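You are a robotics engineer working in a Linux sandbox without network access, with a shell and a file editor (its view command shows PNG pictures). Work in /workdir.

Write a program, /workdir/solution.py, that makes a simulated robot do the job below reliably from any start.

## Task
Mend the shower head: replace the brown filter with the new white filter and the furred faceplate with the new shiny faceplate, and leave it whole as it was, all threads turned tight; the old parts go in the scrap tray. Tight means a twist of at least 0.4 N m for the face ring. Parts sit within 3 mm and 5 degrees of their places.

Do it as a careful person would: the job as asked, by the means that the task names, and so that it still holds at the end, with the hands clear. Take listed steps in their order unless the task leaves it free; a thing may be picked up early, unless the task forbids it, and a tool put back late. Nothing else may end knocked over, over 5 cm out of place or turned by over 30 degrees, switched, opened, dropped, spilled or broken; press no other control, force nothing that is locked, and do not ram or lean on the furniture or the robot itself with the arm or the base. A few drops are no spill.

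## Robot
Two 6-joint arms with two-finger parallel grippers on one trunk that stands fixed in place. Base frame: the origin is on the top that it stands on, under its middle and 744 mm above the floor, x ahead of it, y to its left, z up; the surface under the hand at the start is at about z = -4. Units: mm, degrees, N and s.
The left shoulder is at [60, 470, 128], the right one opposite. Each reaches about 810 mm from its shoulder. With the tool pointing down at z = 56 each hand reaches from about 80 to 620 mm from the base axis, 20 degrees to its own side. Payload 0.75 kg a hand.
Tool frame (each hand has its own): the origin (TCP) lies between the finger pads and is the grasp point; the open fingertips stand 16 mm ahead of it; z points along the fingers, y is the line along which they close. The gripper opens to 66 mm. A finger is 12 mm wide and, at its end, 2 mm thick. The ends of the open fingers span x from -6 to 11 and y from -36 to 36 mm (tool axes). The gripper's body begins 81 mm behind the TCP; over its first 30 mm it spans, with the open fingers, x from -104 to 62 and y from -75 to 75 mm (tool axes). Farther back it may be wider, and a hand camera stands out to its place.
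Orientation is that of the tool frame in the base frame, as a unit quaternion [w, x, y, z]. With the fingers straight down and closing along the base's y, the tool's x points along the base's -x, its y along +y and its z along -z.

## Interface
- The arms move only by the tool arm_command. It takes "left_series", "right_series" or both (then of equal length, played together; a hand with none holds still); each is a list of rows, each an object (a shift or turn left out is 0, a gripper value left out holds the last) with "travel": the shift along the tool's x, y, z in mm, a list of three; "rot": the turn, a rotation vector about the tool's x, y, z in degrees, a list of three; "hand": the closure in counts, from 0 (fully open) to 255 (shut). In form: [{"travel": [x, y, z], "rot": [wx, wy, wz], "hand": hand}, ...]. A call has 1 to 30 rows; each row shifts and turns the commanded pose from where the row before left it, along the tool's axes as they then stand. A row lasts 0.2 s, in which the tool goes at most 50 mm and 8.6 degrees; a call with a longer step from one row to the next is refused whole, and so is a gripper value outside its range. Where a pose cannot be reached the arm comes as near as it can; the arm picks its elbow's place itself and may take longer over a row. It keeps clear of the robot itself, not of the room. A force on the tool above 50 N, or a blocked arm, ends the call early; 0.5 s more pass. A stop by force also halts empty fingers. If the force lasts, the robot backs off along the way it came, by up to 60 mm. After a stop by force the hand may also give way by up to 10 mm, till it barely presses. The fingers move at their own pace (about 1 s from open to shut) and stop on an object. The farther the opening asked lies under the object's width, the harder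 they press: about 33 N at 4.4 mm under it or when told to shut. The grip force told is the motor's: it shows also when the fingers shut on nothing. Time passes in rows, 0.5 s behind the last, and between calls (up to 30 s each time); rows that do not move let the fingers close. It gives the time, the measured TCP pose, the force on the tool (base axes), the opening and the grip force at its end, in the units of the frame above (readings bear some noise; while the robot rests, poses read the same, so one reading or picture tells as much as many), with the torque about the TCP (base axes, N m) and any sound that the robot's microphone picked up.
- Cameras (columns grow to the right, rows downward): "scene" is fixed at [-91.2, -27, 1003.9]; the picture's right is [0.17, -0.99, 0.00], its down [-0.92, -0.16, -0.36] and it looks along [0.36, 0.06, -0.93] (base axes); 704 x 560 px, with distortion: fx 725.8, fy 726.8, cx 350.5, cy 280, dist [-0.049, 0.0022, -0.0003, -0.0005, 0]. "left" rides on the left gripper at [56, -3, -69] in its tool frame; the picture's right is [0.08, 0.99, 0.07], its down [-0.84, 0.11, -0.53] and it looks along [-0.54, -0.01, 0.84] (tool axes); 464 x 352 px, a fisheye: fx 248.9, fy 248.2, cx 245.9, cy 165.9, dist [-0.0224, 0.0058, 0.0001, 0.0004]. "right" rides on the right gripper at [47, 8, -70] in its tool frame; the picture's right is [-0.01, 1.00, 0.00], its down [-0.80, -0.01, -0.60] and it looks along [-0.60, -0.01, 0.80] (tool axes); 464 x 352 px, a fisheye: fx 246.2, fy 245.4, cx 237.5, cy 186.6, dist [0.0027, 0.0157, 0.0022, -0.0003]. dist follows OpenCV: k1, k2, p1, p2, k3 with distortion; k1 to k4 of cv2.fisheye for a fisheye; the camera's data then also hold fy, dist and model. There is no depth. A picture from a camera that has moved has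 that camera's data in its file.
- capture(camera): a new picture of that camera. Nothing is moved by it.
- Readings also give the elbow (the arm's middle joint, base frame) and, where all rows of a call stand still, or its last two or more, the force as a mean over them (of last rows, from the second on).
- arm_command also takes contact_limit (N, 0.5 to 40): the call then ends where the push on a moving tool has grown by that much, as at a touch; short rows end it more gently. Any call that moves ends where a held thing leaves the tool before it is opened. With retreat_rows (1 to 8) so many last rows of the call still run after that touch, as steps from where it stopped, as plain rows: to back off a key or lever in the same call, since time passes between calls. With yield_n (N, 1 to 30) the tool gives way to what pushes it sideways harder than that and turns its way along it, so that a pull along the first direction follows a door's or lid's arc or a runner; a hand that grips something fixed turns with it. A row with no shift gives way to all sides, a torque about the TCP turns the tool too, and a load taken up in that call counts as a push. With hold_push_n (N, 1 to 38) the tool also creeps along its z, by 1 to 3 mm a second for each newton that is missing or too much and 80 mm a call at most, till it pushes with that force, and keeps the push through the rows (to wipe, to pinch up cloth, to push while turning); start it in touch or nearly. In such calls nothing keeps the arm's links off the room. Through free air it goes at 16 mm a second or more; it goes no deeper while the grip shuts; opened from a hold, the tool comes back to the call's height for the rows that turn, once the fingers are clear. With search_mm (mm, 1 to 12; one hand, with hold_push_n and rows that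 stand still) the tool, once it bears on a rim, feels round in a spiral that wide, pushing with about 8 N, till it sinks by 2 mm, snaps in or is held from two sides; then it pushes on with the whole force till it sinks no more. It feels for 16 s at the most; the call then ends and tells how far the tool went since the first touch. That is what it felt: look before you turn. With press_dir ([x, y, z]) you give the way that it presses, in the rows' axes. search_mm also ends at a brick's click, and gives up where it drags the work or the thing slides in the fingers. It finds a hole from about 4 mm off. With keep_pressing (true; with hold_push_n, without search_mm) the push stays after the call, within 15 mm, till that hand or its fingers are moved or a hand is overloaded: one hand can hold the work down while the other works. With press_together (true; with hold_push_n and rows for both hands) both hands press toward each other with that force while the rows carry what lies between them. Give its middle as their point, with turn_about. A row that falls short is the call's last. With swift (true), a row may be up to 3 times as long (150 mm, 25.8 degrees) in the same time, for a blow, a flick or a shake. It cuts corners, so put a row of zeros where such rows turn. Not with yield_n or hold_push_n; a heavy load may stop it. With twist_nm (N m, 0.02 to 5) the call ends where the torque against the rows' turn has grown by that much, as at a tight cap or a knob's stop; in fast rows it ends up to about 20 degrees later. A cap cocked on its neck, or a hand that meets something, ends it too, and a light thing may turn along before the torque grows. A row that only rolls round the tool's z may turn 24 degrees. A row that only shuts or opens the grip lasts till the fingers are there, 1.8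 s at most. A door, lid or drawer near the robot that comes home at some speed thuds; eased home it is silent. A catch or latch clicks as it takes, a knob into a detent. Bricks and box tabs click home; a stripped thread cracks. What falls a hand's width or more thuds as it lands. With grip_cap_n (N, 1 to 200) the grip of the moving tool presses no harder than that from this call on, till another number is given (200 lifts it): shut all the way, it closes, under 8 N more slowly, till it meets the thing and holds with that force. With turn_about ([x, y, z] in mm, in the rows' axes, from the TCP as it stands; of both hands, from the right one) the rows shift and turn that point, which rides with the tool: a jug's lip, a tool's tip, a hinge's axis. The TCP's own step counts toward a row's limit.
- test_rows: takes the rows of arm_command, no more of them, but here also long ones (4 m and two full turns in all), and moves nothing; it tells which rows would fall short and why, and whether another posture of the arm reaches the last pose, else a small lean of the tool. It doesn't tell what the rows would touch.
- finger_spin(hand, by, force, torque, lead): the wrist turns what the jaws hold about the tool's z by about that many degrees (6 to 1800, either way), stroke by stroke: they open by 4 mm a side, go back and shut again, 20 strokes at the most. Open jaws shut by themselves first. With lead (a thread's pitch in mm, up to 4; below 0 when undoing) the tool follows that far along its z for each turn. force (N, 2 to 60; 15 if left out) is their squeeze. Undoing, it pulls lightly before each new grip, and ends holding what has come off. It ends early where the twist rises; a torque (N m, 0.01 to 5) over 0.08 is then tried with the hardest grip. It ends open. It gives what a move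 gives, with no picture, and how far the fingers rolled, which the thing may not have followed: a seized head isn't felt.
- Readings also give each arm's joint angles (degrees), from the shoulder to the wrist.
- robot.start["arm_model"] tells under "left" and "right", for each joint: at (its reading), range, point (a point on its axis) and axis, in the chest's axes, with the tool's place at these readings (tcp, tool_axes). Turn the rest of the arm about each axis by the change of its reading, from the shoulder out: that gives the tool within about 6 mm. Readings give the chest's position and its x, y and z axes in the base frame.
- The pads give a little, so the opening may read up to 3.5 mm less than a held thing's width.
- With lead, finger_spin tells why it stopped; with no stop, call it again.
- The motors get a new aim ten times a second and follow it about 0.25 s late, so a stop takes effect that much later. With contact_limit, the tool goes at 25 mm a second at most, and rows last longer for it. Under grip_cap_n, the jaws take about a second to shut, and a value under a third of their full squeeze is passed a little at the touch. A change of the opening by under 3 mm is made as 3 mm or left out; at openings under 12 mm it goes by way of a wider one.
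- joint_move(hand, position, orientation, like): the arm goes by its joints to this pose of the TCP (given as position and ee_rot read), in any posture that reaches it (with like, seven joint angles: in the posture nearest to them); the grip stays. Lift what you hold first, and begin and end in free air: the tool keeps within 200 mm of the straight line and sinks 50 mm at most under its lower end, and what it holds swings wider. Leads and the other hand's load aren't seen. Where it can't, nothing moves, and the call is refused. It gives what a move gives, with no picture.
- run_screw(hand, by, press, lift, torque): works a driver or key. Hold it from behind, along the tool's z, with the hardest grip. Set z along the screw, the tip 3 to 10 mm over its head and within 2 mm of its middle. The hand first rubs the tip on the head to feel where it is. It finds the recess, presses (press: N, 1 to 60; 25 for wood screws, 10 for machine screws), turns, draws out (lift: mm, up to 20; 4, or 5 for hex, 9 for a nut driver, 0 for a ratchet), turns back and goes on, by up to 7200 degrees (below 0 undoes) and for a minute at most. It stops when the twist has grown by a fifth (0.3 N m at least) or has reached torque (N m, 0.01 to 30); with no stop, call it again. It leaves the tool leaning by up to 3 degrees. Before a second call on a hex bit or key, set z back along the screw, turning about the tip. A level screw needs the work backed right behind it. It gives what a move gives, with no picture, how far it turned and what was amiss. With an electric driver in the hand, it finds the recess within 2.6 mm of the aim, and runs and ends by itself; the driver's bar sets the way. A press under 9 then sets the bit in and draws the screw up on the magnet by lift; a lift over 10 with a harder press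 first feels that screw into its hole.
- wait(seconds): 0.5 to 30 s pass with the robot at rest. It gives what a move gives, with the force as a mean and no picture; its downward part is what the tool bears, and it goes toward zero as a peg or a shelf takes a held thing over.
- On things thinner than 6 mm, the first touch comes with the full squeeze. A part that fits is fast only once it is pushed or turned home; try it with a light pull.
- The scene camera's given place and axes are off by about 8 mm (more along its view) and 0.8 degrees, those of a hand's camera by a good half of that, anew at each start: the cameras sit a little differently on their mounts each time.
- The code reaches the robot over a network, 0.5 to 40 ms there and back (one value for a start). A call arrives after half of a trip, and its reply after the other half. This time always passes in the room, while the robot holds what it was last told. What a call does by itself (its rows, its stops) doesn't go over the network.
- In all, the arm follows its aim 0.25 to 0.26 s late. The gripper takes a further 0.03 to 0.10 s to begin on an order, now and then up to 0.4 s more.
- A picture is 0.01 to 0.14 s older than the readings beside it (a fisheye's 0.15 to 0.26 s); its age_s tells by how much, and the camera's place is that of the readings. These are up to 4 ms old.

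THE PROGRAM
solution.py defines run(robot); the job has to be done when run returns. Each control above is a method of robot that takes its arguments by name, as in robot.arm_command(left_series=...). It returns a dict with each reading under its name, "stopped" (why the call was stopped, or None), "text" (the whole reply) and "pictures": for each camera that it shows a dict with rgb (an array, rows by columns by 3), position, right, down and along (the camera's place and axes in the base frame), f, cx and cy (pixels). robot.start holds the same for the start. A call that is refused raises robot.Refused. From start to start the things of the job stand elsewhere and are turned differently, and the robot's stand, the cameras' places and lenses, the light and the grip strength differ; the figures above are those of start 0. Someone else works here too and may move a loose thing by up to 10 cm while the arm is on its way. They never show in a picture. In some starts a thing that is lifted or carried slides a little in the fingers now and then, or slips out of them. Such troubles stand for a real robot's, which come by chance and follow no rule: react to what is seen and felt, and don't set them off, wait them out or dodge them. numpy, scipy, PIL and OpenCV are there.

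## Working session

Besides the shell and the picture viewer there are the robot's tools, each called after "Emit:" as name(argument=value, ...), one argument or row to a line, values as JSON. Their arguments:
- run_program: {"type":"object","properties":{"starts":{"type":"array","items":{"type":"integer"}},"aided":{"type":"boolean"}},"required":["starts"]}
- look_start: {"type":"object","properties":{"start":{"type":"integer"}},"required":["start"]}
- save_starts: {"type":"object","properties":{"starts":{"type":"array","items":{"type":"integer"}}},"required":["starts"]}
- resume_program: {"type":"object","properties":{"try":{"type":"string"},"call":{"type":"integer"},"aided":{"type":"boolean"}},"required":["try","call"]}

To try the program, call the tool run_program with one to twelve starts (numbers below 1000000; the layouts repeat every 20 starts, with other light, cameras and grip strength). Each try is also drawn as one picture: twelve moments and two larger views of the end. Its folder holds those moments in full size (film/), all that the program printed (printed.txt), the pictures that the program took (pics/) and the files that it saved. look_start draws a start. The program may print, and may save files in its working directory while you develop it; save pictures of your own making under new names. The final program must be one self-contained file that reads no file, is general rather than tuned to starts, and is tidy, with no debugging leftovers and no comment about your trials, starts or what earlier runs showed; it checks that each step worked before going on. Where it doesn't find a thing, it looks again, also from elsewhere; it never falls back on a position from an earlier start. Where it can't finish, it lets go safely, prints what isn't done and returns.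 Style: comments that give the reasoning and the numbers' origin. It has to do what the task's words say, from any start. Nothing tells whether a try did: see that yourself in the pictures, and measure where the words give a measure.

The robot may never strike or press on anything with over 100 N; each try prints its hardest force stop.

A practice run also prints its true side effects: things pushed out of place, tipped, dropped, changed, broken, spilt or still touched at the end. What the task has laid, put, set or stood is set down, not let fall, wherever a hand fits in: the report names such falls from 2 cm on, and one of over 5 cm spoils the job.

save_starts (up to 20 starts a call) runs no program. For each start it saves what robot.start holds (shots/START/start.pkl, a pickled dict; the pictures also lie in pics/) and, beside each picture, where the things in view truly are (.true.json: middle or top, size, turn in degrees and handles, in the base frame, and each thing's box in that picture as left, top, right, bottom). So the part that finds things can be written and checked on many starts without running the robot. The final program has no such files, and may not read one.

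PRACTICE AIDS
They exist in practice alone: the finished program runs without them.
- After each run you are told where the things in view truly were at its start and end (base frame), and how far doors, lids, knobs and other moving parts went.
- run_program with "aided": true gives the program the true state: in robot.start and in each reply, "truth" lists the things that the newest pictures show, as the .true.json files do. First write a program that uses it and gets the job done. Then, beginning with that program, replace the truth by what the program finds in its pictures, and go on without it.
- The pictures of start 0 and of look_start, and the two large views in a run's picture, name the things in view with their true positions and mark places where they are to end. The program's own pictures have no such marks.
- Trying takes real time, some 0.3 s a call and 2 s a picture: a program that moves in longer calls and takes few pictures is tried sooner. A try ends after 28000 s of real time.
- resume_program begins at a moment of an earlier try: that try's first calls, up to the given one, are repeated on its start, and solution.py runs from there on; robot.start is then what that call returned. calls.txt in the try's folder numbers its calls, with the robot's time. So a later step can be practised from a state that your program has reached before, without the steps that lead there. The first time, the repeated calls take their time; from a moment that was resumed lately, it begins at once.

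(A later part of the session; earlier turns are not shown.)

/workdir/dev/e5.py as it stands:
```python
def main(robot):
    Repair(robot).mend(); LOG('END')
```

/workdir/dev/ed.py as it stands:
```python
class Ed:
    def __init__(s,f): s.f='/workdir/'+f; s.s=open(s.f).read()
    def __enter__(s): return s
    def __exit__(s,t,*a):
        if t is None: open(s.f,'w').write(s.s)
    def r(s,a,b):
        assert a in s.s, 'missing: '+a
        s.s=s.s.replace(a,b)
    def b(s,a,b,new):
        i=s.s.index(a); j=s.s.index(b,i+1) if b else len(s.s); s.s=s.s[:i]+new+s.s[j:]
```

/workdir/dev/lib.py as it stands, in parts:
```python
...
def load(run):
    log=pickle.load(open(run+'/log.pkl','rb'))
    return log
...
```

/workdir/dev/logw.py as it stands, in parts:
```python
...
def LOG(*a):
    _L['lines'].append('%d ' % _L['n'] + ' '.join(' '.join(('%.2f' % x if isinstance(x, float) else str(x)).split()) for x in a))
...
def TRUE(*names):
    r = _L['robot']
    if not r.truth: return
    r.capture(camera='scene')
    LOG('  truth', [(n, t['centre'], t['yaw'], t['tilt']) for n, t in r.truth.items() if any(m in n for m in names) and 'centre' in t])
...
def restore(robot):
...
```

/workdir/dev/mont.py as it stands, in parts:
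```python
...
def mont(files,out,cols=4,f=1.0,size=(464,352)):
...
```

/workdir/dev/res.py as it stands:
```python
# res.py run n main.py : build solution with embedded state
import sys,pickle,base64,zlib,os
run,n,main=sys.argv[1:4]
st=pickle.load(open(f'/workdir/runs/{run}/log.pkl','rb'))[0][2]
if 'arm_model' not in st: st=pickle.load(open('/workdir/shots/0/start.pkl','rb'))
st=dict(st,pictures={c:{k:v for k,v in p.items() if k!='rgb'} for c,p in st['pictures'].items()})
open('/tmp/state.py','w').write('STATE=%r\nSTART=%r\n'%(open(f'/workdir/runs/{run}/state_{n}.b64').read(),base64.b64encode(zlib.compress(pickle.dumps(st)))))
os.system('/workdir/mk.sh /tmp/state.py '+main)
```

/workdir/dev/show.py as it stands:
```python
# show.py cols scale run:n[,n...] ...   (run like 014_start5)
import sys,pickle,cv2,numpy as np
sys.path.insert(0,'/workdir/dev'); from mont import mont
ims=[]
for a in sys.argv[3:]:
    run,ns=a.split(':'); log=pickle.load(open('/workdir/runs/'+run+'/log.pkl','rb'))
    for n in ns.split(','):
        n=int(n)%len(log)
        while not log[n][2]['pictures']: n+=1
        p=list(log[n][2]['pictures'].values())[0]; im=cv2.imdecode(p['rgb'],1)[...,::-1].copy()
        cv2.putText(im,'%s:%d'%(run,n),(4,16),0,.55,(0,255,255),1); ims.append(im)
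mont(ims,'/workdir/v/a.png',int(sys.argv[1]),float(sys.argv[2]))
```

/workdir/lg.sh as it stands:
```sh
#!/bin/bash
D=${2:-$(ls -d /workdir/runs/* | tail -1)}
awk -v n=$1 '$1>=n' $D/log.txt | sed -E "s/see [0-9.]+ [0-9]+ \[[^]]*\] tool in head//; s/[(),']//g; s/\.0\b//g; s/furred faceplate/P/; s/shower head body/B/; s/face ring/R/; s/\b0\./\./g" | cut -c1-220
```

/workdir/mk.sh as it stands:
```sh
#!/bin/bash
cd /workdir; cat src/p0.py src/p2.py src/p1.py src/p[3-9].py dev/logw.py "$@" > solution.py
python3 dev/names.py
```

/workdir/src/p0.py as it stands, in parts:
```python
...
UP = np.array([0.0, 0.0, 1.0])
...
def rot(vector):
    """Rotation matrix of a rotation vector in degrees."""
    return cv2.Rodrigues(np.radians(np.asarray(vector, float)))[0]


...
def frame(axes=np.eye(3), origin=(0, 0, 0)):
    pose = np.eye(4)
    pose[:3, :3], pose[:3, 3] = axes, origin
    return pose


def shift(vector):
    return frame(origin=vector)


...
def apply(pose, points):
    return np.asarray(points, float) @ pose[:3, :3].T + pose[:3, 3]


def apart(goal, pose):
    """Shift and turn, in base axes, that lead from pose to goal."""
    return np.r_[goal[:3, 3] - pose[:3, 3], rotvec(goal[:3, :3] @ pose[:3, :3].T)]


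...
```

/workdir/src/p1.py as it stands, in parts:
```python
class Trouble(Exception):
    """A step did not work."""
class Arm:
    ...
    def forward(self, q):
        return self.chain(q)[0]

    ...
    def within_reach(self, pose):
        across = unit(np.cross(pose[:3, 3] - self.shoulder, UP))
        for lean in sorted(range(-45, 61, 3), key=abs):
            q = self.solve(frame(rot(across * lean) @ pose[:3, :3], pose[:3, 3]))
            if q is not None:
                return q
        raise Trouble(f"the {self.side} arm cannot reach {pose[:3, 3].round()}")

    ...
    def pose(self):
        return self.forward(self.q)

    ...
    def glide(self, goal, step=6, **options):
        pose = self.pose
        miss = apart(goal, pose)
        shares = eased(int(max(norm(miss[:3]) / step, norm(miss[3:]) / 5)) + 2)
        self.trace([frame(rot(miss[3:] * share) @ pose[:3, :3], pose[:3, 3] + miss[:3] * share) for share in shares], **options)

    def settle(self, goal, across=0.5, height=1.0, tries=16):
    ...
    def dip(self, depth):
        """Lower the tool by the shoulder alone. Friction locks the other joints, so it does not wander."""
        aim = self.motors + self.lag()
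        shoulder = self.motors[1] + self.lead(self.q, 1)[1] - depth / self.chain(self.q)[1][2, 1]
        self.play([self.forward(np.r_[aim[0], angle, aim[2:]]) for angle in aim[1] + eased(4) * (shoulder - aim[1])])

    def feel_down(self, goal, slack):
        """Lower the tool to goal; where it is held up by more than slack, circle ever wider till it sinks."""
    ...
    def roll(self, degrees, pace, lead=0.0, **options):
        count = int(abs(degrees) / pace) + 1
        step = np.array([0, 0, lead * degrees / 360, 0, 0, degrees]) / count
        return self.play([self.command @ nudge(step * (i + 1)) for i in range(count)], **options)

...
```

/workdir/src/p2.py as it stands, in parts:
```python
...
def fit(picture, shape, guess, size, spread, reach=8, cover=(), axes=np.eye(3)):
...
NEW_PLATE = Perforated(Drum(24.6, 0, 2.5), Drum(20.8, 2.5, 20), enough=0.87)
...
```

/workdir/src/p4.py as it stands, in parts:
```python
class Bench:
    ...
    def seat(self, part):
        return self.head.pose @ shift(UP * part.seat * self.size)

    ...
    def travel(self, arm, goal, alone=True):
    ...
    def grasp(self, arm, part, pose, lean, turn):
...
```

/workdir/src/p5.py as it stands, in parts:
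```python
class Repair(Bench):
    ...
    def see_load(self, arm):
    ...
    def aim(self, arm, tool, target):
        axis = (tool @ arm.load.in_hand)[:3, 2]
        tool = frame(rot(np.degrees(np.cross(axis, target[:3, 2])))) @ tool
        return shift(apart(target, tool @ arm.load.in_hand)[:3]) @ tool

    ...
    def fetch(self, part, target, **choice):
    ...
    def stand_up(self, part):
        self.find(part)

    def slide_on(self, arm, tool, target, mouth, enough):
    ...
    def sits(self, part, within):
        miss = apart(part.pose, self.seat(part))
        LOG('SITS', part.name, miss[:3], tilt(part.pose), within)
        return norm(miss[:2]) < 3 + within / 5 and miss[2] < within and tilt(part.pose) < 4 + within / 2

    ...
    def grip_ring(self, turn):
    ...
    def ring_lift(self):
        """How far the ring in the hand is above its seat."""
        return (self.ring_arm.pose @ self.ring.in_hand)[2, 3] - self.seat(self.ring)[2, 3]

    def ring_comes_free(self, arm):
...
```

```bash
cd /workdir && python3 - <<'EOF'
import sys; sys.path.insert(0,'dev')
from ed import Ed
with Ed('src/p1.py') as e:
    e.b('    def dip(','    def feel_down','')
    e.r("(1.2, 2, 2.6, 3.2)","(1.5, 3)")
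with Ed('src/p5.py') as e:
    e.b('    def slide_on(','    def sits(','''    def slide_on(self, arm, tool, target, enough):
        mouth = arm.load.overlap * self.size
        self.travel(arm, tool)
        for attempt in range(8):
            aside = shift(rot(UP * 137.5 * attempt)[:, 0] * 0.8 * np.sqrt(max(attempt - 1, 0)))
            for height in (mouth + 22, mouth + 7, mouth + 5):
                self.see_load(arm)
                tool = self.aim(arm, tool, aside @ target)
                arm.glide(arm.forward(arm.within_reach(shift(UP * height) @ tool)), step=8)
            arm.settle(shift(UP * (mouth + 5)) @ tool, 0.45, 1.5)
            done = all(arm.feel_down(shift(UP * height) @ tool, max(3, enough - height)) for height in [*np.arange(mouth - 5, 3, -10), -1])
            LOG('  slid', arm.load.name, done, apart(arm.pose, tool)[:3], apart(target, self.seat(arm.load))[:2])
            if done:
                return
            TRUE(arm.load.name, 'body')
            arm.glide(shift(UP * (mouth + 22)) @ tool, step=4, free=False)
        raise Trouble(f"the {arm.load.name} does not go onto its seat")

''')
    e.r(", part.overlap * self.size, 18)",", 18)")
    e.r(", part.overlap * self.size, 2.5)",", 2.5)")
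    e.b('    def screw_ring_on(','        idle, tight','''    def hook_ring_on(self, arm):
        lip, face = UP * 11.6 * self.size, UP * 20 * self.size
        top = apply(self.new_plate.pose, face)
        self.fetch(self.ring, shift(top - lip), arms=[arm], leans=[0])
        level = self.grasp(arm, self.ring, shift(top - lip), 0, 0)
        self.travel(arm, level)

        def cocked(height, aside, angle):
            return frame(rot(np.cross(UP, low) * angle), top + UP * height + low * aside) @ shift(-top) @ tool

        for low in (-level[:3, 0], level[:3, 0]) * 3:
            for height in (23, 8, 8):
                plate = fit(self.see_load(arm), NEW_PLATE, self.new_plate.pose, self.size, (2, 2, 3, 0.5, 0.5, 0.1), 13)
                if plate.share > NEW_PLATE.enough:
                    top = apply(plate.pose, face)
                tool = self.aim(arm, level, shift(top - lip))
                arm.glide(shift(UP * height) @ tool)
            arm.glide(cocked(7, 3, 11), step=1.5)
            arm.glide(cocked(1.3, 3, 11), step=1.5)
            arm.settle(cocked(1.3, 3, 11), 1.0, 0.6)
            for stage in ((1.3, -4.5, 11), (-3, -4.5, 0), (-5, -2, 0), (-9, 0, 0)):
                arm.glide(cocked(*stage), step=1.5, free=False)
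            LOG('  hooked', apart(arm.pose, tool)[:3], top - apply(self.seat(self.new_plate), face))
            if arm.pose[2, 3] < tool[2, 3] - 3:
                return
            arm.glide(shift(UP * 23) @ tool, step=3, free=False)
        raise Trouble("the face ring does not go over the faceplate")

    def screw_ring_on(self):
        arm, ring = self.ring_arm, self.ring
        self.stand_up(ring)
        if not self.sits(ring, 15):
            self.hook_ring_on(arm)
''')
EOF
./mk.sh dev/e5.py; cat > sm.sh <<'EOF'
#!/bin/bash
for d in /workdir/runs/$1_*; do echo "== ${d##*/}"; /workdir/lg.sh 0 $d | grep -E "${2:-TROUBLE|slid|hooked|orbit|tight |Traceback|settle}" | grep -v STEP | cut -c1-150; done
EOF
chmod +x sm.sh
```

```text
undefined STATE restore
undefined START Fake
```

Emit:
run_program(
  starts=[5],
  aided=true,
)

```text
start 5: the program ran to its end; ended at 967 s after 449 calls; force stops 0; side effects: none; picture: runs/029_start5/film.png
truly, at the start (base frame, mm): white filter middle [258.0, -190.0, 25.0], turned -99.0 degrees; shiny faceplate middle [118.0, -45.0, 7.0], turned 39.0 degrees; face ring middle [217.0, -36.0, 93.0], turned -85.0 degrees; furred faceplate middle [217.0, -36.0, 104.0], turned -85.0 degrees; scrap top [190.0, 259.0, 1.0], turned -128.0 degrees; leaflet middle [472.0, 68.0, 137.0], turned -74.0 degrees; shower head body middle [217.0, -36.0, 49.0], turned -85.0 degrees; scrap tray middle [190.0, 259.0, 11.0], turned -128.0 degrees
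truly, at the end (base frame, mm): shiny faceplate middle [217.0, -36.0, 104.0], turned 27.0 degrees; face ring middle [217.0, -36.0, 93.0], turned 41.0 degrees; brown filter middle [169.0, 230.0, 29.0], turned -78.0 degrees; furred faceplate middle [215.0, 284.0, 11.0], turned -134.0 degrees; scrap top [191.0, 257.0, 1.0], turned -127.0 degrees; scrap tray middle [191.0, 257.0, 11.0], turned -127.0 degrees; leaflet middle [472.0, 68.0, 137.0], turned -74.0 degrees; shower head body middle [217.0, -36.0, 49.0], turned -88.0 degrees
The shower head is mended.
```

```bash
cd /workdir && ./lg.sh 220 | grep -v " see \| closed\|home"
```

```text
221 STEP fit the white filter
225 stand .99 75 [-1. -.54 .12]
225 unseen white filter .00
227 candidate white filter [ 252.5 -192.5 -4.13]
229 SITS white filter [ 43.71 -150.01 -53.92] 5.26 20
229 plan white filter .00 right .00
255 slid white filter True [.24 .65 1.24] [. .]
261 truth [white filter [217 -35 82] -84 1 B [217 -35 49] -85 0]
261 SITS white filter [-.23 .82 2.11] .74 20
275 truth [white filter [217 -35 80] -84 0 B [217 -35 49] -85 0]
275 SITS white filter [-.87 .98 1.13] 1.16 2.50
275 STEP fit the shiny faceplate
276 unseen shiny faceplate .11
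278 candidate shiny faceplate [107.5 -47.5 -4.13]
280 SITS shiny faceplate [-99.11 -9.66 -97.56] .21 2
280 plan shiny faceplate 12.57 left .00
310 slid shiny faceplate True [-.21 .51 -.65] [-.11 .14]
315 truth [shiny faceplate [216 -37 104] 30 0 B [217 -36 49] -85 0]
315 SITS shiny faceplate [-1.53 -2.24 -1.01] 1.40 2
315 STEP screw the R tight
315 SITS R [ -91.73 -124. -88.38] .15 15
315 plan R .00 right .00
346 hooked [ -.03 .25 -10.87] [-.73 -.55 -.18]
351 stand .96 49 [1.05 1.56 .1 ]
363 screw 5.08 .17
378 screw 3.48 .18
392 screw 1.66 .16
406 screw -.74 .18
418 ! arm_command 922.40 {stopped: stopped in row 15 right hand: the torque grew by the amount asked; the commanded pose is now the measured one stopped in row 15 right hand: the torque grew by the amount asked; the comm
430 settle 7 8 [-.27 -.89 -2.85 .09 .13 -1.34]
442 tight .17 [ . -.01 .07 .13 .12 .4 .46 .54 .59 .54 .73]
446 stand .91 21 [-.58 -.7 -.06]
447 truth [R [217 -36 93] 41 0 B [217 -36 49] -88 0]
447 SITS R [.61 1.28 .14] 2.01 15
447 SITS R [.61 1.28 .14] 2.01 2.50
447 STEP take the hands away
449 END
```

Emit:
run_program(
  starts=[10,12,13,14,15,16,17,18,19],
  aided=true,
)

```text
start 10: the program ran to its end; ended at 341 s after 165 calls; force stops 0; side effects: sh ring is still touched; picture: runs/030_start10/film.png
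truly, at the start (base frame, mm): white filter middle [127.0, -233.0, 23.0], turned -105.0 degrees; shiny faceplate middle [247.0, -295.0, 4.0], turned 64.0 degrees; face ring middle [290.0, -58.0, 92.0], turned -105.0 degrees; furred faceplate middle [290.0, -58.0, 104.0], turned -105.0 degrees; scrap top [264.0, 241.0, -2.0], turned -133.0 degrees; shower head body middle [290.0, -58.0, 48.0], turned -105.0 degrees; leaflet middle [547.0, -30.0, 126.0], turned -103.0 degrees; scrap tray middle [264.0, 241.0, 8.0], turned -133.0 degrees
truly, at the end (base frame, mm): white filter middle [127.0, -233.0, 23.0], turned -105.0 degrees; shiny faceplate middle [247.0, -295.0, 4.0], turned 64.0 degrees; face ring middle [285.0, -59.0, 99.0], turned -13.0 degrees; furred faceplate middle [283.0, -59.0, 105.0], turned -107.0 degrees; scrap top [264.0, 241.0, -2.0], turned -133.0 degrees; shower head body middle [288.0, -58.0, 48.0], turned -105.0 degrees; leaflet middle [547.0, -30.0, 126.0], turned -103.0 degrees; scrap tray middle [264.0, 241.0, 8.0], turned -133.0 degrees
Could not take the face ring off: the face ring has left the fingers
Could not take the face ring off: the face ring has left the fingers
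Could not take the face ring off: the face ring has left the fingers
Could not take the face ring off: the face ring has left the fingers
Could not take the face ring off: the face ring has left the fingers
Could not take the face ring off: the face ring has left the fingers
Not done: take the face ring off; scrap the furred faceplate; scrap the brown filter; fit the white filter; fit the shiny faceplate; screw the face ring tight; take the hands away

start 12: the program ran to its end; ended at 890 s after 419 calls; force stops 0; side effects: none; picture: runs/030_start12/film.png
truly, at the start (base frame, mm): white filter middle [277.0, -127.0, 16.0], turned -29.0 degrees; shiny faceplate middle [238.0, -248.0, 0.0], turned -174.0 degrees; face ring middle [275.0, -17.0, 78.0], turned -88.0 degrees; furred faceplate middle [275.0, -17.0, 89.0], turned -88.0 degrees; scrap top [212.0, 156.0, -6.0], turned -42.0 degrees; shower head body middle [275.0, -17.0, 39.0], turned -88.0 degrees; leaflet middle [503.0, -134.0, 122.0], turned -94.0 degrees; scrap tray middle [212.0, 156.0, 4.0], turned -42.0 degrees
truly, at the end (base frame, mm): white filter middle [275.0, -17.0, 67.0], turned -26.0 degrees; shiny faceplate middle [276.0, -18.0, 89.0], turned -162.0 degrees; face ring middle [275.0, -17.0, 78.0], turned -45.0 degrees; brown filter middle [239.0, 126.0, 20.0], turned -73.0 degrees; furred faceplate middle [198.0, 167.0, 4.0], turned -61.0 degrees; scrap top [212.0, 156.0, -6.0], turned -42.0 degrees; scrap tray middle [212.0, 156.0, 4.0], turned -42.0 degrees; leaflet middle [503.0, -134.0, 122.0], turned -94.0 degrees; shower head body middle [275.0, -17.0, 39.0], turned -91.0 degrees
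The shower head is mended.

start 13: the program ran to its end; ended at 964 s after 449 calls; force stops 0; side effects: none; picture: runs/030_start13/film.png
truly, at the start (base frame, mm): white filter middle [177.0, -134.0, 22.0], turned 147.0 degrees; shiny faceplate middle [72.0, -279.0, 5.0], turned -172.0 degrees; face ring middle [179.0, 3.0, 86.0], turned -97.0 degrees; furred faceplate middle [179.0, 3.0, 97.0], turned -97.0 degrees; scrap top [77.0, 185.0, 0.0], turned -71.0 degrees; leaflet middle [470.0, 53.0, 121.0], turned -88.0 degrees; shower head body middle [179.0, 3.0, 45.0], turned -97.0 degrees; scrap tray middle [77.0, 185.0, 10.0], turned -71.0 degrees
truly, at the end (base frame, mm): shiny faceplate middle [179.0, 3.0, 97.0], turned 170.0 degrees; face ring middle [179.0, 3.0, 86.0], turned 47.0 degrees; brown filter middle [91.0, 146.0, 26.0], turned -107.0 degrees; furred faceplate middle [62.0, 206.0, 10.0], turned -86.0 degrees; scrap top [77.0, 185.0, 0.0], turned -71.0 degrees; scrap tray middle [77.0, 185.0, 10.0], turned -71.0 degrees; leaflet middle [470.0, 53.0, 121.0], turned -88.0 degrees
The shower head is mended.

start 14: the program ran to its end; ended at 899 s after 436 calls; force stops 0; side effects: none; picture: runs/030_start14/film.png
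truly, at the start (base frame, mm): white filter middle [235.0, -75.0, 17.0], turned -116.0 degrees; shiny faceplate middle [138.0, -203.0, 1.0], turned -162.0 degrees; face ring middle [231.0, 33.0, 78.0], turned -87.0 degrees; furred faceplate middle [231.0, 33.0, 88.0], turned -87.0 degrees; scrap top [154.0, 280.0, -4.0], turned -56.0 degrees; leaflet middle [425.0, -16.0, 115.0], turned -94.0 degrees; shower head body middle [231.0, 33.0, 39.0], turned -87.0 degrees; scrap tray middle [154.0, 280.0, 6.0], turned -56.0 degrees
truly, at the end (base frame, mm): shiny faceplate middle [231.0, 34.0, 88.0], turned -177.0 degrees; face ring middle [231.0, 33.0, 78.0], turned 58.0 degrees; brown filter middle [174.0, 248.0, 21.0], turned -72.0 degrees; furred faceplate middle [134.0, 308.0, 5.0], turned -74.0 degrees; scrap top [156.0, 277.0, -4.0], turned -56.0 degrees; scrap tray middle [156.0, 277.0, 6.0], turned -56.0 degrees; shower head body middle [231.0, 33.0, 39.0], turned -91.0 degrees; leaflet middle [425.0, -16.0, 115.0], turned -94.0 degrees
The shower head is mended.

start 15: the program ran to its end; ended at 914 s after 431 calls; force stops 0; side effects: none; picture: runs/030_start15/film.png
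truly, at the start (base frame, mm): white filter middle [329.0, -243.0, 24.0], turned 2.0 degrees; shiny faceplate middle [343.0, -151.0, 6.0], turned 89.0 degrees; face ring middle [323.0, -27.0, 90.0], turned -79.0 degrees; furred faceplate middle [323.0, -27.0, 101.0], turned -79.0 degrees; scrap top [162.0, 143.0, 0.0], turned -56.0 degrees; shower head body middle [323.0, -27.0, 48.0], turned -79.0 degrees; scrap tray middle [162.0, 143.0, 11.0], turned -56.0 degrees; leaflet middle [541.0, -31.0, 128.0], turned -86.0 degrees
truly, at the end (base frame, mm): shiny faceplate middle [323.0, -27.0, 101.0], turned 111.0 degrees; face ring middle [323.0, -27.0, 90.0], turned 100.0 degrees; brown filter middle [184.0, 110.0, 28.0], turned -75.0 degrees; furred faceplate middle [144.0, 167.0, 10.0], turned -68.0 degrees; scrap top [164.0, 137.0, 0.0], turned -56.0 degrees; scrap tray middle [164.0, 137.0, 11.0], turned -56.0 degrees; shower head body middle [323.0, -27.0, 48.0], turned -82.0 degrees
The shower head is mended.

start 16: the program ran to its end; ended at 945 s after 430 calls; force stops 0; side effects: none; picture: runs/030_start16/film.png
truly, at the start (base frame, mm): white filter middle [299.0, -221.0, 21.0], turned -175.0 degrees; shiny faceplate middle [155.0, -79.0, 3.0], turned 84.0 degrees; face ring middle [302.0, -25.0, 90.0], turned -97.0 degrees; furred faceplate middle [302.0, -25.0, 102.0], turned -97.0 degrees; scrap top [179.0, 240.0, -3.0], turned -113.0 degrees; shower head body middle [302.0, -25.0, 46.0], turned -97.0 degrees; leaflet middle [548.0, 8.0, 132.0], turned -92.0 degrees; scrap tray middle [179.0, 240.0, 7.0], turned -113.0 degrees
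truly, at the end (base frame, mm): white filter middle [302.0, -25.0, 77.0], turned -164.0 degrees; shiny faceplate middle [303.0, -25.0, 102.0], turned 69.0 degrees; face ring middle [302.0, -25.0, 90.0], turned 21.0 degrees; brown filter middle [168.0, 208.0, 25.0], turned -80.0 degrees; furred faceplate middle [196.0, 273.0, 7.0], turned -120.0 degrees; scrap top [180.0, 239.0, -3.0], turned -113.0 degrees; scrap tray middle [180.0, 239.0, 7.0], turned -113.0 degrees; shower head body middle [302.0, -25.0, 46.0], turned -100.0 degrees
The shower head is mended.

start 17: the program ran to its end; ended at 880 s after 367 calls; force stops 0; side effects: none; picture: runs/030_start17/film.png
truly, at the start (base frame, mm): white filter middle [219.0, -38.0, 21.0], turned -130.0 degrees; shiny faceplate middle [221.0, -259.0, 5.0], turned 69.0 degrees; face ring middle [298.0, 6.0, 83.0], turned -79.0 degrees; furred faceplate middle [298.0, 6.0, 93.0], turned -79.0 degrees; scrap top [147.0, 144.0, 0.0], turned -92.0 degrees; shower head body middle [298.0, 6.0, 44.0], turned -79.0 degrees; scrap tray middle [147.0, 144.0, 9.0], turned -92.0 degrees; leaflet middle [513.0, 190.0, 139.0], turned -82.0 degrees
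truly, at the end (base frame, mm): white filter middle [219.0, -38.0, 21.0], turned -130.0 degrees; shiny faceplate middle [221.0, -259.0, 5.0], turned 69.0 degrees; face ring middle [300.0, 8.0, 97.0], turned -86.0 degrees; furred faceplate middle [297.0, 6.0, 93.0], turned -79.0 degrees; scrap top [147.0, 144.0, 0.0], turned -92.0 degrees; leaflet middle [521.0, 201.0, 139.0], turned -81.0 degrees; scrap tray middle [147.0, 144.0, 9.0], turned -92.0 degrees; shower head body middle [298.0, 7.0, 44.0], turned -79.0 degrees
Could not scrap the furred faceplate: the fingers missed the furred faceplate
Could not scrap the furred faceplate: the furred faceplate is nowhere to be seen
Could not scrap the furred faceplate: the furred faceplate is not where it was
Could not scrap the furred faceplate: the furred faceplate is not where it was
Could not scrap the furred faceplate: the furred faceplate is nowhere to be seen
Not done: scrap the furred faceplate; scrap the brown filter; fit the white filter; fit the shiny faceplate; screw the face ring tight; take the hands away

start 18: the program ran to its end; ended at 1773 s after 746 calls; force stops 0; side effects: none; picture: runs/030_start18/film.png
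truly, at the start (base frame, mm): white filter middle [193.0, -168.0, 20.0], turned -144.0 degrees; shiny faceplate middle [59.0, -245.0, 4.0], turned 86.0 degrees; face ring middle [208.0, -48.0, 81.0], turned -94.0 degrees; furred faceplate middle [208.0, -48.0, 92.0], turned -94.0 degrees; scrap top [205.0, 128.0, -2.0], turned -142.0 degrees; shower head body middle [208.0, -48.0, 42.0], turned -94.0 degrees; leaflet middle [490.0, 44.0, 133.0], turned -92.0 degrees
truly, at the end (base frame, mm): white filter middle [208.0, -48.0, 70.0], turned 102.0 degrees; shiny faceplate middle [210.0, -43.0, 105.0], turned -7.0 degrees; face ring middle [212.0, -45.0, 90.0], turned 80.0 degrees; brown filter middle [175.0, 101.0, 24.0], turned -69.0 degrees; furred faceplate middle [235.0, 150.0, 8.0], turned -138.0 degrees; scrap top [205.0, 128.0, -2.0], turned -142.0 degrees; scrap tray middle [205.0, 128.0, 9.0], turned -142.0 degrees; shower head body middle [208.0, -48.0, 42.0], turned -96.0 degrees; leaflet middle [490.0, 44.0, 133.0], turned -92.0 degrees
Could not screw the face ring tight: the fingers missed the face ring
Could not screw the face ring tight: the face ring is not where it was
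Could not screw the face ring tight: the face ring is not where it was
Could not screw the face ring tight: the face ring is not where it was
Could not screw the face ring tight: the face ring is not on its seat
Not done: screw the face ring tight; take the hands away

start 19: the program ran to its end; ended at 324 s after 154 calls; force stops 0; side effects: sh ring is still touched; picture: runs/030_start19/film.png
truly, at the start (base frame, mm): white filter middle [263.0, -98.0, 22.0], turned -30.0 degrees; shiny faceplate middle [198.0, -131.0, 5.0], turned 50.0 degrees; face ring middle [333.0, 4.0, 87.0], turned -84.0 degrees; furred faceplate middle [333.0, 4.0, 98.0], turned -84.0 degrees; scrap top [273.0, 177.0, -2.0], turned -81.0 degrees; shower head body middle [333.0, 4.0, 45.0], turned -84.0 degrees; scrap tray middle [273.0, 177.0, 8.0], turned -81.0 degrees; leaflet middle [634.0, -5.0, 131.0], turned -84.0 degrees
truly, at the end (base frame, mm): white filter middle [263.0, -98.0, 22.0], turned -30.0 degrees; shiny faceplate middle [198.0, -131.0, 5.0], turned 50.0 degrees; face ring middle [332.0, 3.0, 93.0], turned 58.0 degrees; furred faceplate middle [332.0, 4.0, 98.0], turned -81.0 degrees; scrap top [273.0, 177.0, -2.0], turned -81.0 degrees; shower head body middle [332.0, 4.0, 45.0], turned -84.0 degrees; scrap tray middle [273.0, 177.0, 8.0], turned -81.0 degrees; leaflet middle [634.0, -5.0, 131.0], turned -84.0 degrees
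Could not take the face ring off: the face ring has left the fingers
Could not take the face ring off: the face ring has left the fingers
Could not take the face ring off: the face ring has left the fingers
Could not take the face ring off: the face ring has left the fingers
Could not take the face ring off: the face ring has left the fingers
Could not take the face ring off: the face ring has left the fingers
Not done: take the face ring off; scrap the furred faceplate; scrap the brown filter; fit the white filter; fit the shiny faceplate; screw the face ring tight; take the hands away
```

```bash
cd /workdir && ./sm.sh 030 'TROUBLE|False|hooked|orbit|tight [.0-9]|Traceback'
```

```text
== 030_start10
129 TROUBLE the R has left the fingers
136 TROUBLE the R has left the fingers
143 TROUBLE the R has left the fingers
150 TROUBLE the R has left the fingers
157 TROUBLE the R has left the fingers
164 TROUBLE the R has left the fingers
== 030_start12
328 hooked [ .07 .85 -8.13] [ .42 .87 -.19]
412 tight .13 [. .02 .15 .17 .36 .41 .48 .51 .59 .6 .66 .75]
== 030_start13
318 orbit 1.50 4.12 [ .53 -.34 .06]
351 hooked [-.3 -.31 -8.35] [-.01 -1.95 -.59]
442 tight .14 [ . -.03 -.03 -.01 .3 .46 .49 .52 .66 .64 .81]
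== 030_start14
259 orbit 1.50 3.03 [ .42 -.74 .17]
338 hooked [ .11 .62 -9.1 ] [ .16 -1.81 -1.05]
430 tight .13 [ . -.04 -.04 -.02 .05 .01 .03 -.05 -.01 -.04 -.03 .02 .21 .31 .37 .43 .5 .59 .61 .62 .6 .65 .52 .5 .34 .6 .67 .71 .84]
== 030_start15
344 hooked [ .14 -1.29 -10.09] [-1.09 .59 -.53]
425 tight .13 [. .01 .31 .41 .44 .52 .56 .62 .69 .75]
== 030_start16
249 orbit 1.50 4.76 [.04 .35 .52]
334 hooked [ .77 -.45 -7.91] [-.22 -.2 -.5 ]
424 tight .14 [ . -.04 .18 .61 .89]
== 030_start17
160 TROUBLE the fingers missed the P
245 TROUBLE the P is nowhere to be seen
263 TROUBLE the P is not where it was
277 TROUBLE the P is not where it was
358 TROUBLE the P is nowhere to be seen
== 030_start18
343 hooked [ .35 .21 -7.25] [ 1.37 .89 -.52]
356 TROUBLE the fingers missed the R
398 TROUBLE the R is not where it was
440 TROUBLE the R is not where it was
482 TROUBLE the R is not where it was
553 hooked [ .42 -1.13 -7.28] [ 1.24 .75 -.42]
736 TROUBLE the R is not on its seat
== 030_start19
123 TROUBLE the R has left the fingers
129 TROUBLE the R has left the fingers
135 TROUBLE the R has left the fingers
141 TROUBLE the R has left the fingers
147 TROUBLE the R has left the fingers
153 TROUBLE the R has left the fingers
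```

```bash
cd /workdir && ./lg.sh 100 runs/030_start10 | head -16;  ./lg.sh 100 runs/030_start19 | head -14; ./lg.sh 110 runs/030_start17 | head -40; python3 dev/show.py 3 0.9 030_start10:124,127,130 030_start19:118,121,124 030_start17:125,128,131,134,137,150
```

```text
100 closed R .05
102 undo 5.34 -.15
108 see R .89 32 [-.13 -1.01 .01 .3 -.18 -. ]
111 closed R -1.35
113 undo 7.54 -.05
119 see R .84 36 [-1.04 -.51 -1.09 .92 .9 . ]
126 settle 7 8 [-.39 .58 -.68 .5 -.15 .22]
128 closed R -1.35
129 ! arm_command 302.70 {stopped: stopped in row 13 right hand: the held thing left the tool; the commanded pose is now the measured one stopped in row 13 right hand: the held thing left the tool; the commanded pose is 
129 TROUBLE the R has left the fingers
130 truth [white filter [127 -233 23] -105 0 shiny faceplate [247 -295 4] 64 0 R [282 -57 100] -13 5 P [281 -56 105] -107 5 B [287 -57 49] -105 5 leaflet [547 -30 126] -103 0 scrap tray [264 241 8] -133 0]
136 TROUBLE the R has left the fingers
137 truth [white filter [127 -233 23] -105 0 shiny faceplate [247 -295 4] 64 0 R [284 -57 99] -13 4 P [283 -57 105] -107 4 B [287 -58 49] -105 4 leaflet [547 -30 126] -103 0 scrap tray [264 241 8] -133 0]
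143 TROUBLE the R has left the fingers
144 truth [white filter [127 -233 23] -105 0 shiny faceplate [247 -295 4] 64 0 R [284 -58 99] -13 4 P [283 -58 105] -107 4 B [287 -58 49] -105 4 leaflet [547 -30 126] -103 0 scrap tray [264 241 8] -133 0]
150 TROUBLE the R has left the fingers
103 see R .93 38 [-.42 -.11 -.09 .15 .45 -. ]
110 closed R .24
112 undo 8.13 -.10
118 see R .96 45 [-.5 -1.3 -2.65 -.13 .52 . ]
122 closed R -.46
123 ! arm_command 293.40 {stopped: stopped in row 12 left hand: the held thing left the tool; the commanded pose is now the measured one stopped in row 12 left hand: the held thing left the tool; the commanded pose is no
123 TROUBLE the R has left the fingers
124 truth [white filter [263 -98 22] -30 0 shiny faceplate [198 -131 5] 50 0 R [329 -1 93] 58 4 P [328 -1 99] -81 4 B [331 2 46] -84 4 scrap tray [273 177 8] -81 0 leaflet [634 -5 131] -84 0]
129 TROUBLE the R has left the fingers
130 truth [white filter [263 -98 22] -30 0 shiny faceplate [198 -131 5] 50 0 R [333 2 93] 58 1 P [332 2 98] -81 1 B [333 3 45] -84 1 scrap tray [273 177 8] -81 0 leaflet [634 -5 131] -84 0]
135 TROUBLE the R has left the fingers
136 truth [white filter [263 -98 22] -30 0 shiny faceplate [198 -131 5] 50 0 R [333 3 93] 57 1 P [332 3 98] -82 1 B [333 3 45] -85 1 scrap tray [273 177 8] -81 0 leaflet [634 -5 131] -84 0]
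141 TROUBLE the R has left the fingers
142 truth [white filter [263 -98 22] -30 0 shiny faceplate [198 -131 5] 50 0 R [332 3 93] 57 0 P [332 4 98] -82 0 B [332 4 45] -85 0 scrap tray [273 177 8] -81 0 leaflet [634 -5 131] -84 0]
114 see R .93 43 [-.22 -.56 -.33 -.36 .19 . ]
117 closed R -.70
119 undo 4.89 -.08
125 see R .96 45 [-.1 -.8 -.14 -.65 .04 . ]
131 closed R -.80
133 undo 5.22 -.13
135 trial [-.56 .12 6.55] .72 [-.97 2.89 -.37]
140 see R .72 84 [ .57 -.21 -.19 1.01 .91 .01]
142 see R .78 91 [-.16 .08 .2 .19 .1 . ]
145 down R 1 [.47 .22 1.18] [-2.78 3.31 5.39]
149 unseen R .11
149 STEP scrap the P
149 plan P .67 left .00
153 see P .62 21 [-.24 .64 -.05 . -. . ]
155 see P .57 20 [-.18 .57 .09 -.01 .02 -. ]
157 see P .66 23 [-.13 -.04 -.18 . -.01 . ]
160 closed P 15.34
160 TROUBLE the fingers missed the P
161 truth [white filter [219 -38 21] -130 0 shiny faceplate [221 -259 5] 69 0 R [298 8 97] -83 18 P [296 7 93] -79 0 B [297 6 44] -79 0 scrap tray [147 144 9] -92 0 leaflet [513 190 139] -82 0]
170 STEP scrap the P
172 unseen P .11
174 candidate P [-77.5 . -6.38]
174 candidate P [-70. 435. -6.38]
177 unseen P .00
177 unseen P .12
177 candidate P [-70. 487.5 -6.38]
181 unseen P .15
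181 unseen P .00
181 candidate P [-70. -50. -6.38]
184 ! arm_command 426.00 {left hand out of reach approached as far as the arm can: "row 19 row 19: the arm would meet the robots body; short by 10 mm and 1 degrees"}
189 candidate P [597.5 -15. -6.38]
189 candidate P [540. -35. -6.38]
192 unseen P .13
192 candidate P [-72.5 -45. -6.38]
198 candidate P [-70. -67.5 -6.38]
201 ! arm_command 465.10 {right hand out of reach approached as far as the arm can: "row 2 row 2: the arm would meet the robots body; short by 13 mm and 5 degrees"}
202 candidate P [365. 255. -6.38]
207 ! arm_command 478.70 {right hand out of reach approached as far as the arm can: row 5 row 5: joint 1 at its end 1 is at the shoulder; short by 5 mm and 1 degrees}
212 ! arm_command 491.70 {right hand out of reach approached as far as the arm can: row 3 row 3: joint 1 at its end 1 is at the shoulder; short by 5 mm and 1 degrees}
217 candidate P [-70. 57.5 -6.38]
```

View /workdir/v/a.png

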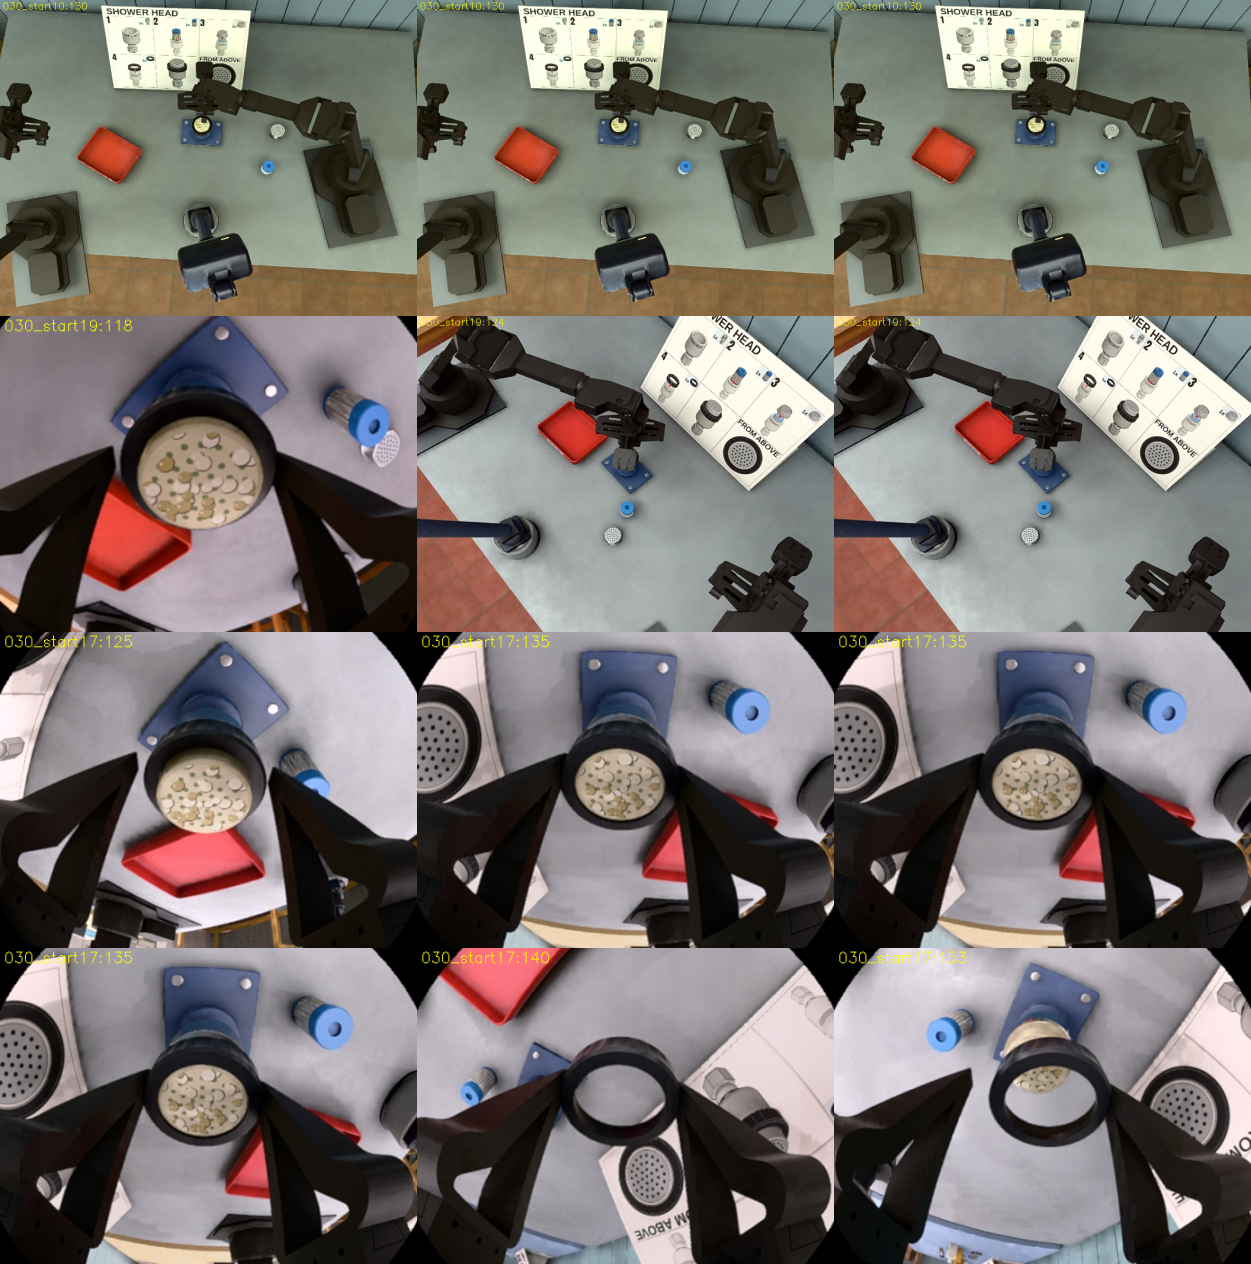

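```bash
cd /workdir && grep STEP runs/030_start19/log.txt | head -3; grep -h "undo\|trial" runs/030_start1[2345]/log.txt | awk '{printf "%s %s %s | ",$2,$3,$4; if($2=="trial")print ""}'; cat > dev/e8.py <<'EOF'
def main(robot):
    self = restore(robot); arm, ring = self.ring_arm, self.ring
    for stroke in range(6):
        self.grip_ring(-160); TRUE('ring', 'body'); t0 = arm.pose
        for part in range(4 if stroke > 1 else 1):
            ok = arm.roll(-80 if stroke > 1 else -320, 8, 2 * self.size, **(dict(twist_nm=0.4) if stroke else {}))
            LOG('undo', stroke, ok, self.ring_lift(), arm.twist, apart(arm.pose, t0)[:3], arm.force); TRUE('ring', 'body')
            if not ok:
                LOG(self.ring_comes_free(arm)); TRUE('ring', 'body'); return
EOF
python3 dev/res.py 030_start19 $(grep "STEP take" runs/030_start19/log.txt | head -1 | cut -d' ' -f1) dev/e8.py
```

```text
0 STEP find the things
58 STEP take the face ring off
undo 1.28 -0.11 | undo 2.49 -0.14 | undo 4.25 -0.11 | undo 5.38 -0.08 | undo 5.04 -0.08 | trial [-0.03 -0.21 | 
undo 1.90 -0.15 | undo 3.08 -0.09 | undo 5.10 -0.13 | undo 6.92 -0.16 | undo 8.65 -0.06 | trial [-0.57 -1.66 | 
undo 1.63 -0.14 | undo 3.24 -0.11 | undo 4.64 -0.08 | undo 4.81 -0.07 | undo 5.09 -0.04 | trial [-0.45 -0.02 | 
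undo 1.79 -0.14 | undo 3.35 -0.13 | undo 4.68 -0.11 | undo 5.93 -0.15 | undo 6.62 -0.12 | trial [0.16 0.27 | 
```

Emit:
resume_program(
  try="030_start19",
  call=58,
  aided=true,
)

```text
start 19: the program ran to its end; ended at 347 s after 110 calls; force stops 0; side effects: sh ring is still touched; picture: runs/031_start19/film.png
truly, at the start (base frame, mm): white filter middle [263.0, -98.0, 22.0], turned -30.0 degrees; shiny faceplate middle [198.0, -131.0, 5.0], turned 50.0 degrees; face ring middle [333.0, 4.0, 87.0], turned -84.0 degrees; furred faceplate middle [333.0, 4.0, 98.0], turned -84.0 degrees; scrap top [273.0, 177.0, -2.0], turned -81.0 degrees; shower head body middle [333.0, 4.0, 45.0], turned -84.0 degrees; scrap tray middle [273.0, 177.0, 8.0], turned -81.0 degrees; leaflet middle [634.0, -5.0, 131.0], turned -84.0 degrees
truly, at the end (base frame, mm): white filter middle [263.0, -98.0, 22.0], turned -30.0 degrees; shiny faceplate middle [198.0, -131.0, 5.0], turned 50.0 degrees; face ring middle [333.0, 6.0, 95.0], turned 29.0 degrees; furred faceplate middle [333.0, 5.0, 98.0], turned -76.0 degrees; scrap top [273.0, 177.0, -2.0], turned -81.0 degrees; shower head body middle [333.0, 4.0, 45.0], turned -84.0 degrees; scrap tray middle [273.0, 177.0, 8.0], turned -81.0 degrees; leaflet middle [634.0, -5.0, 131.0], turned -84.0 degrees
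```

```bash
cd /workdir && ./lg.sh 0 | grep -v "stand"; ./lg.sh 340 runs/030_start18 | head -50
```

```text
4 see R .92 48 [-.09 -. .04 .02 .02 -. ]
6 see R .90 45 [ .01 .06 .01 . .02 -. ]
8 see R .93 42 [ .08 .04 -.12 -. .03 -. ]
12 closed R .04
13 truth [R [333 4 87] -84 0 B [333 4 45] -84 0]
15 undo 0 True 3.10 -.14 [-.31 .81 3.09] [-1.48 2.47 -3.77]
16 truth [R [332 5 90] -126 1 B [332 4 46] -82 1]
22 see R .83 30 [-.2 -1.19 -1.33 -.13 .64 -. ]
26 closed R .24
27 truth [R [332 4 89] -126 1 B [332 4 45] -82 1]
29 undo 1 True 2.87 -.12 [.4 .21 1.51] [-.06 2.01 .72]
30 truth [R [332 4 90] -167 1 B [332 4 45] -81 1]
36 see R .79 30 [ .2 .2 .21 -.01 .62 -. ]
41 closed R -.86
42 truth [R [333 4 90] -169 0 B [333 4 45] -84 0]
43 undo 2 True 3.59 -.14 [-.3 -.9 .5] [-.5 1.77 -.39]
44 truth [R [332 4 91] -89 0 B [332 4 45] -81 0]
45 undo 2 True 3.69 -.15 [ .4 -.79 .6 ] [-1.26 2.15 -.37]
46 truth [R [332 4 91] -9 0 B [332 4 45] -81 0]
47 undo 2 True 4.09 -.12 [ .89 -.89 1. ] [ .52 -1.16 .14]
48 truth [R [332 3 92] 71 1 B [332 4 45] -81 1]
49 undo 2 True 4.79 -.15 [ .49 -.09 1.7 ] [ .14 -.05 -2.42]
50 truth [R [333 3 92] 151 1 B [333 4 45] -81 1]
56 see R .88 37 [-1.24 -.11 -.29 -.21 1.19 -. ]
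59 closed R .24
60 truth [R [332 4 92] 148 0 B [332 4 45] -84 0]
61 undo 3 True 4.80 -.14 [ .2 -.5 .3] [ 3.49 -4.53 2.24]
62 truth [R [332 4 92] -132 0 B [332 4 45] -81 0]
63 undo 3 True 5.70 -.10 [ .1 -.19 1.2 ] [-2.74 6.01 .01]
64 truth [R [331 4 93] -52 0 B [332 4 45] -82 1]
65 undo 3 True 6.01 -.09 [-.7 .31 1.5 ] [-.31 2.02 -.97]
66 truth [R [330 4 94] 28 0 B [332 4 45] -82 1]
67 undo 3 True 6.70 -.12 [-.8 .51 2.2 ] [-4.59 9.27 -3.19]
68 truth [R [331 4 94] 108 0 B [332 4 45] -82 1]
74 see R .96 43 [ .88 -1.07 -1.15 -.2 .67 -. ]
77 closed R -.66
78 truth [R [333 4 93] 110 0 B [333 4 45] -82 0]
79 undo 4 True 7.97 -.10 [.99 .21 2.4 ] [ 4.54 -7.62 3.33]
80 truth [R [334 3 95] -170 1 B [333 4 45] -82 0]
81 undo 4 True 7.97 -.08 [-.91 1.12 2.39] [-2.72 4.43 -1.31]
82 truth [R [333 4 95] -91 1 B [333 4 45] -82 0]
83 undo 4 True 7.96 -.05 [-.71 1.12 2.39] [ 1.31 -3.39 1.14]
84 truth [R [333 5 95] -10 1 B [333 4 45] -82 0]
85 undo 4 True 7.65 -.08 [-.6 .81 2.1 ] [ 2.87 -5.11 .38]
86 truth [R [333 5 95] 70 0 B [333 4 45] -81 0]
92 see R .91 41 [-.02 -1.45 -1.93 -.14 .56 -. ]
99 settle 7 8 [-.79 -.12 1.13 -.01 .19 .18]
101 closed R -.46
102 truth [R [333 5 95] 69 1 B [333 4 45] -82 1]
103 undo 5 True 4.72 -.09 [-.49 .9 -1. ] [ 1.33 -2.69 .12]
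104 truth [R [333 6 94] 149 1 B [333 5 45] -82 1]
105 undo 5 True 5.72 -.06 [-1. 1.41 -. ] [-.83 -.39 -.95]
106 truth [R [332 6 95] -131 1 B [332 5 45] -83 2]
107 undo 5 True 5.82 -.08 [-.5 .41 .1 ] [ 3.32 -6.3 .52]
108 truth [R [333 6 95] -51 1 B [333 5 45] -84 1]
109 undo 5 True 6.42 -.04 [-.3 .8 .7] [-1.66 2.41 -1.45]
110 truth [R [333 6 95] 29 0 B [333 4 45] -84 1]
343 hooked [ .35 .21 -7.25] [ 1.37 .89 -.52]
348 unseen R .00
356 closed R -23.21
356 TROUBLE the fingers missed the R
357 truth [white filter [208 -49 70] -142 1 shiny faceplate [280 27 4] 142 180 R [280 26 2] -29 180 P [235 150 8] -138 0 B [208 -49 42] -93 0 leaflet [490 44 133] -92 0 scrap tray [205 128 9] -142 0 brown filter [175 101
368 STEP screw the R tight
370 unseen R .16
372 candidate R [387.5 495. -7.33]
374 candidate R [-70. 420. -7.33]
377 unseen R .00
377 candidate R [ 400. -472.5 -7.33]
381 unseen R .12
381 candidate R [ -70. -427.5 -7.33]
384 unseen R .23
384 unseen R .06
384 unseen R .05
386 candidate R [ 602.5 -152.5 -7.33]
386 candidate R [-65. -40. -7.33]
386 candidate R [-30. -77.5 -7.33]
388 unseen R .32
391 candidate R [-60. 47.5 -7.33]
391 candidate R [250. 25. -7.33]
393 see R .59 73 [ 8.99 -11.14 3.43 -1.49 -1.61 -. ]
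393 SITS R [ 71.4 75.01 -76.54] 2.19 15
393 plan R 7.35 right .00
396 see R .55 67 [ 1.59 -1.02 .02 .04 .01 . ]
398 unseen R .38
398 TROUBLE the R is not where it was
399 truth [white filter [208 -49 70] -142 0 shiny faceplate [280 27 4] 142 180 R [280 26 2] -29 180 P [235 150 8] -138 0 B [208 -48 42] -93 0 leaflet [490 44 133] -92 0 scrap tray [205 128 9] -142 0 brown filter [175 101
407 STEP screw the R tight
409 unseen R .14
411 candidate R [390. 495. -7.33]
413 candidate R [-70. 420. -7.33]
416 unseen R .00
416 candidate R [ -70. -427.5 -7.33]
421 unseen R .23
421 unseen R .07
421 unseen R .05
421 candidate R [ 400. -470. -7.33]
424 unseen R .12
426 candidate R [ 602.5 -152.5 -7.33]
426 candidate R [-65. -42.5 -7.33]
426 candidate R [-30. -80. -7.33]
428 unseen R .33
431 candidate R [-60. 47.5 -7.33]
431 candidate R [247.5 30. -7.33]
433 see R .53 66 [ 6.59 -13.8 3.14 -1.76 -1.5 -. ]
433 SITS R [ 71.49 74.85 -76.82] 2.31 15
433 plan R 7.12 right .00
436 see R .60 73 [ 1.4 -.79 .04 .04 .02 . ]
```

```bash
cd /workdir && python3 - <<'EOF'
import sys,pickle,cv2,numpy as np
sys.path.insert(0,'dev'); from mont import mont
ims=[]
for run,ns in (('030_start17',(142,149,153)),('030_start18',(330,348,393))):
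    log=pickle.load(open('runs/'+run+'/log.pkl','rb'))
    for n in ns:
        while not log[n][2]['pictures']: n+=1
        p=list(log[n][2]['pictures'].values())[0]; im=cv2.imdecode(p['rgb'],1)[...,::-1]; im=(255*(im/255.)**.55).astype(np.uint8)
        ims.append(im[50:280,80:384] if n!=393 else im); print(n)
    for n in range(*{'030_start17':(143,150),'030_start18':(340,350)}[run]):
        name,kw,r=log[n]; s='left' if '17' in run else 'right'
        if name!='capture': print(n,name,r[s+'_position'],r[s+'_grip_width'],r[s+'_finger_force'],r.get('sound'),[k for k in r if 'sound' in k or 'hear' in k])
mont(ims,'v/a.png',3,1.1)
EOF
grep -h "closed face" runs/030_start1[78]/log.txt | awk '{printf "%s:%s ",$1,$5}'; grep -h " ! " runs/030_start18/log.txt | head -3 | cut -c1-200
```

```text
142
149
153
143 arm_command [316.2, 148.9, 22.7] 52.9 30.3 None []
144 arm_command [316.4, 150.0, 16.2] 52.9 30.7 None []
145 arm_command [316.4, 149.8, 15.1] 52.9 30.6 None []
146 arm_command [316.4, 149.8, 15.0] 52.9 30.8 None []
147 arm_command [316.6, 149.9, 15.0] 65.8 0.2 None []
148 arm_command [315.8, 149.8, 44.2] 65.8 0.0 None []
332
348
393
340 arm_command [210.6, -52.4, 110.9] 54.1 31.5 None []
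341 arm_command [210.1, -53.1, 107.3] 54.1 31.7 None []
342 arm_command [211.2, -50.5, 106.2] 54.1 31.7 None []
343 arm_command [211.0, -49.4, 102.0] 54.1 31.6 None []
344 arm_command [210.9, -49.7, 101.9] 54.1 31.2 None []
345 arm_command [210.7, -50.5, 101.9] 65.9 0.1 None []
346 arm_command [212.0, -49.3, 102.2] 65.9 0.0 None []
347 arm_command [211.2, -48.2, 102.2] 65.9 0.0 None []
349 arm_command [211.1, -48.7, 102.2] 65.9 0.0 None []
76:0.20 89:-0.80 106:0.00 117:-0.70 131:-0.80 69:-0.81 85:-0.41 96:0.29 108:-0.81 124:0.29 328:0.29 356:-23.21 529:0.19 565:-0.01 580:-0.61 596:0.29 609:-0.81 623:0.29 637:-0.41 651:-0.21 666:0.19 680:-1.01 696:0.19 711:-0.81 726:0.29 
```

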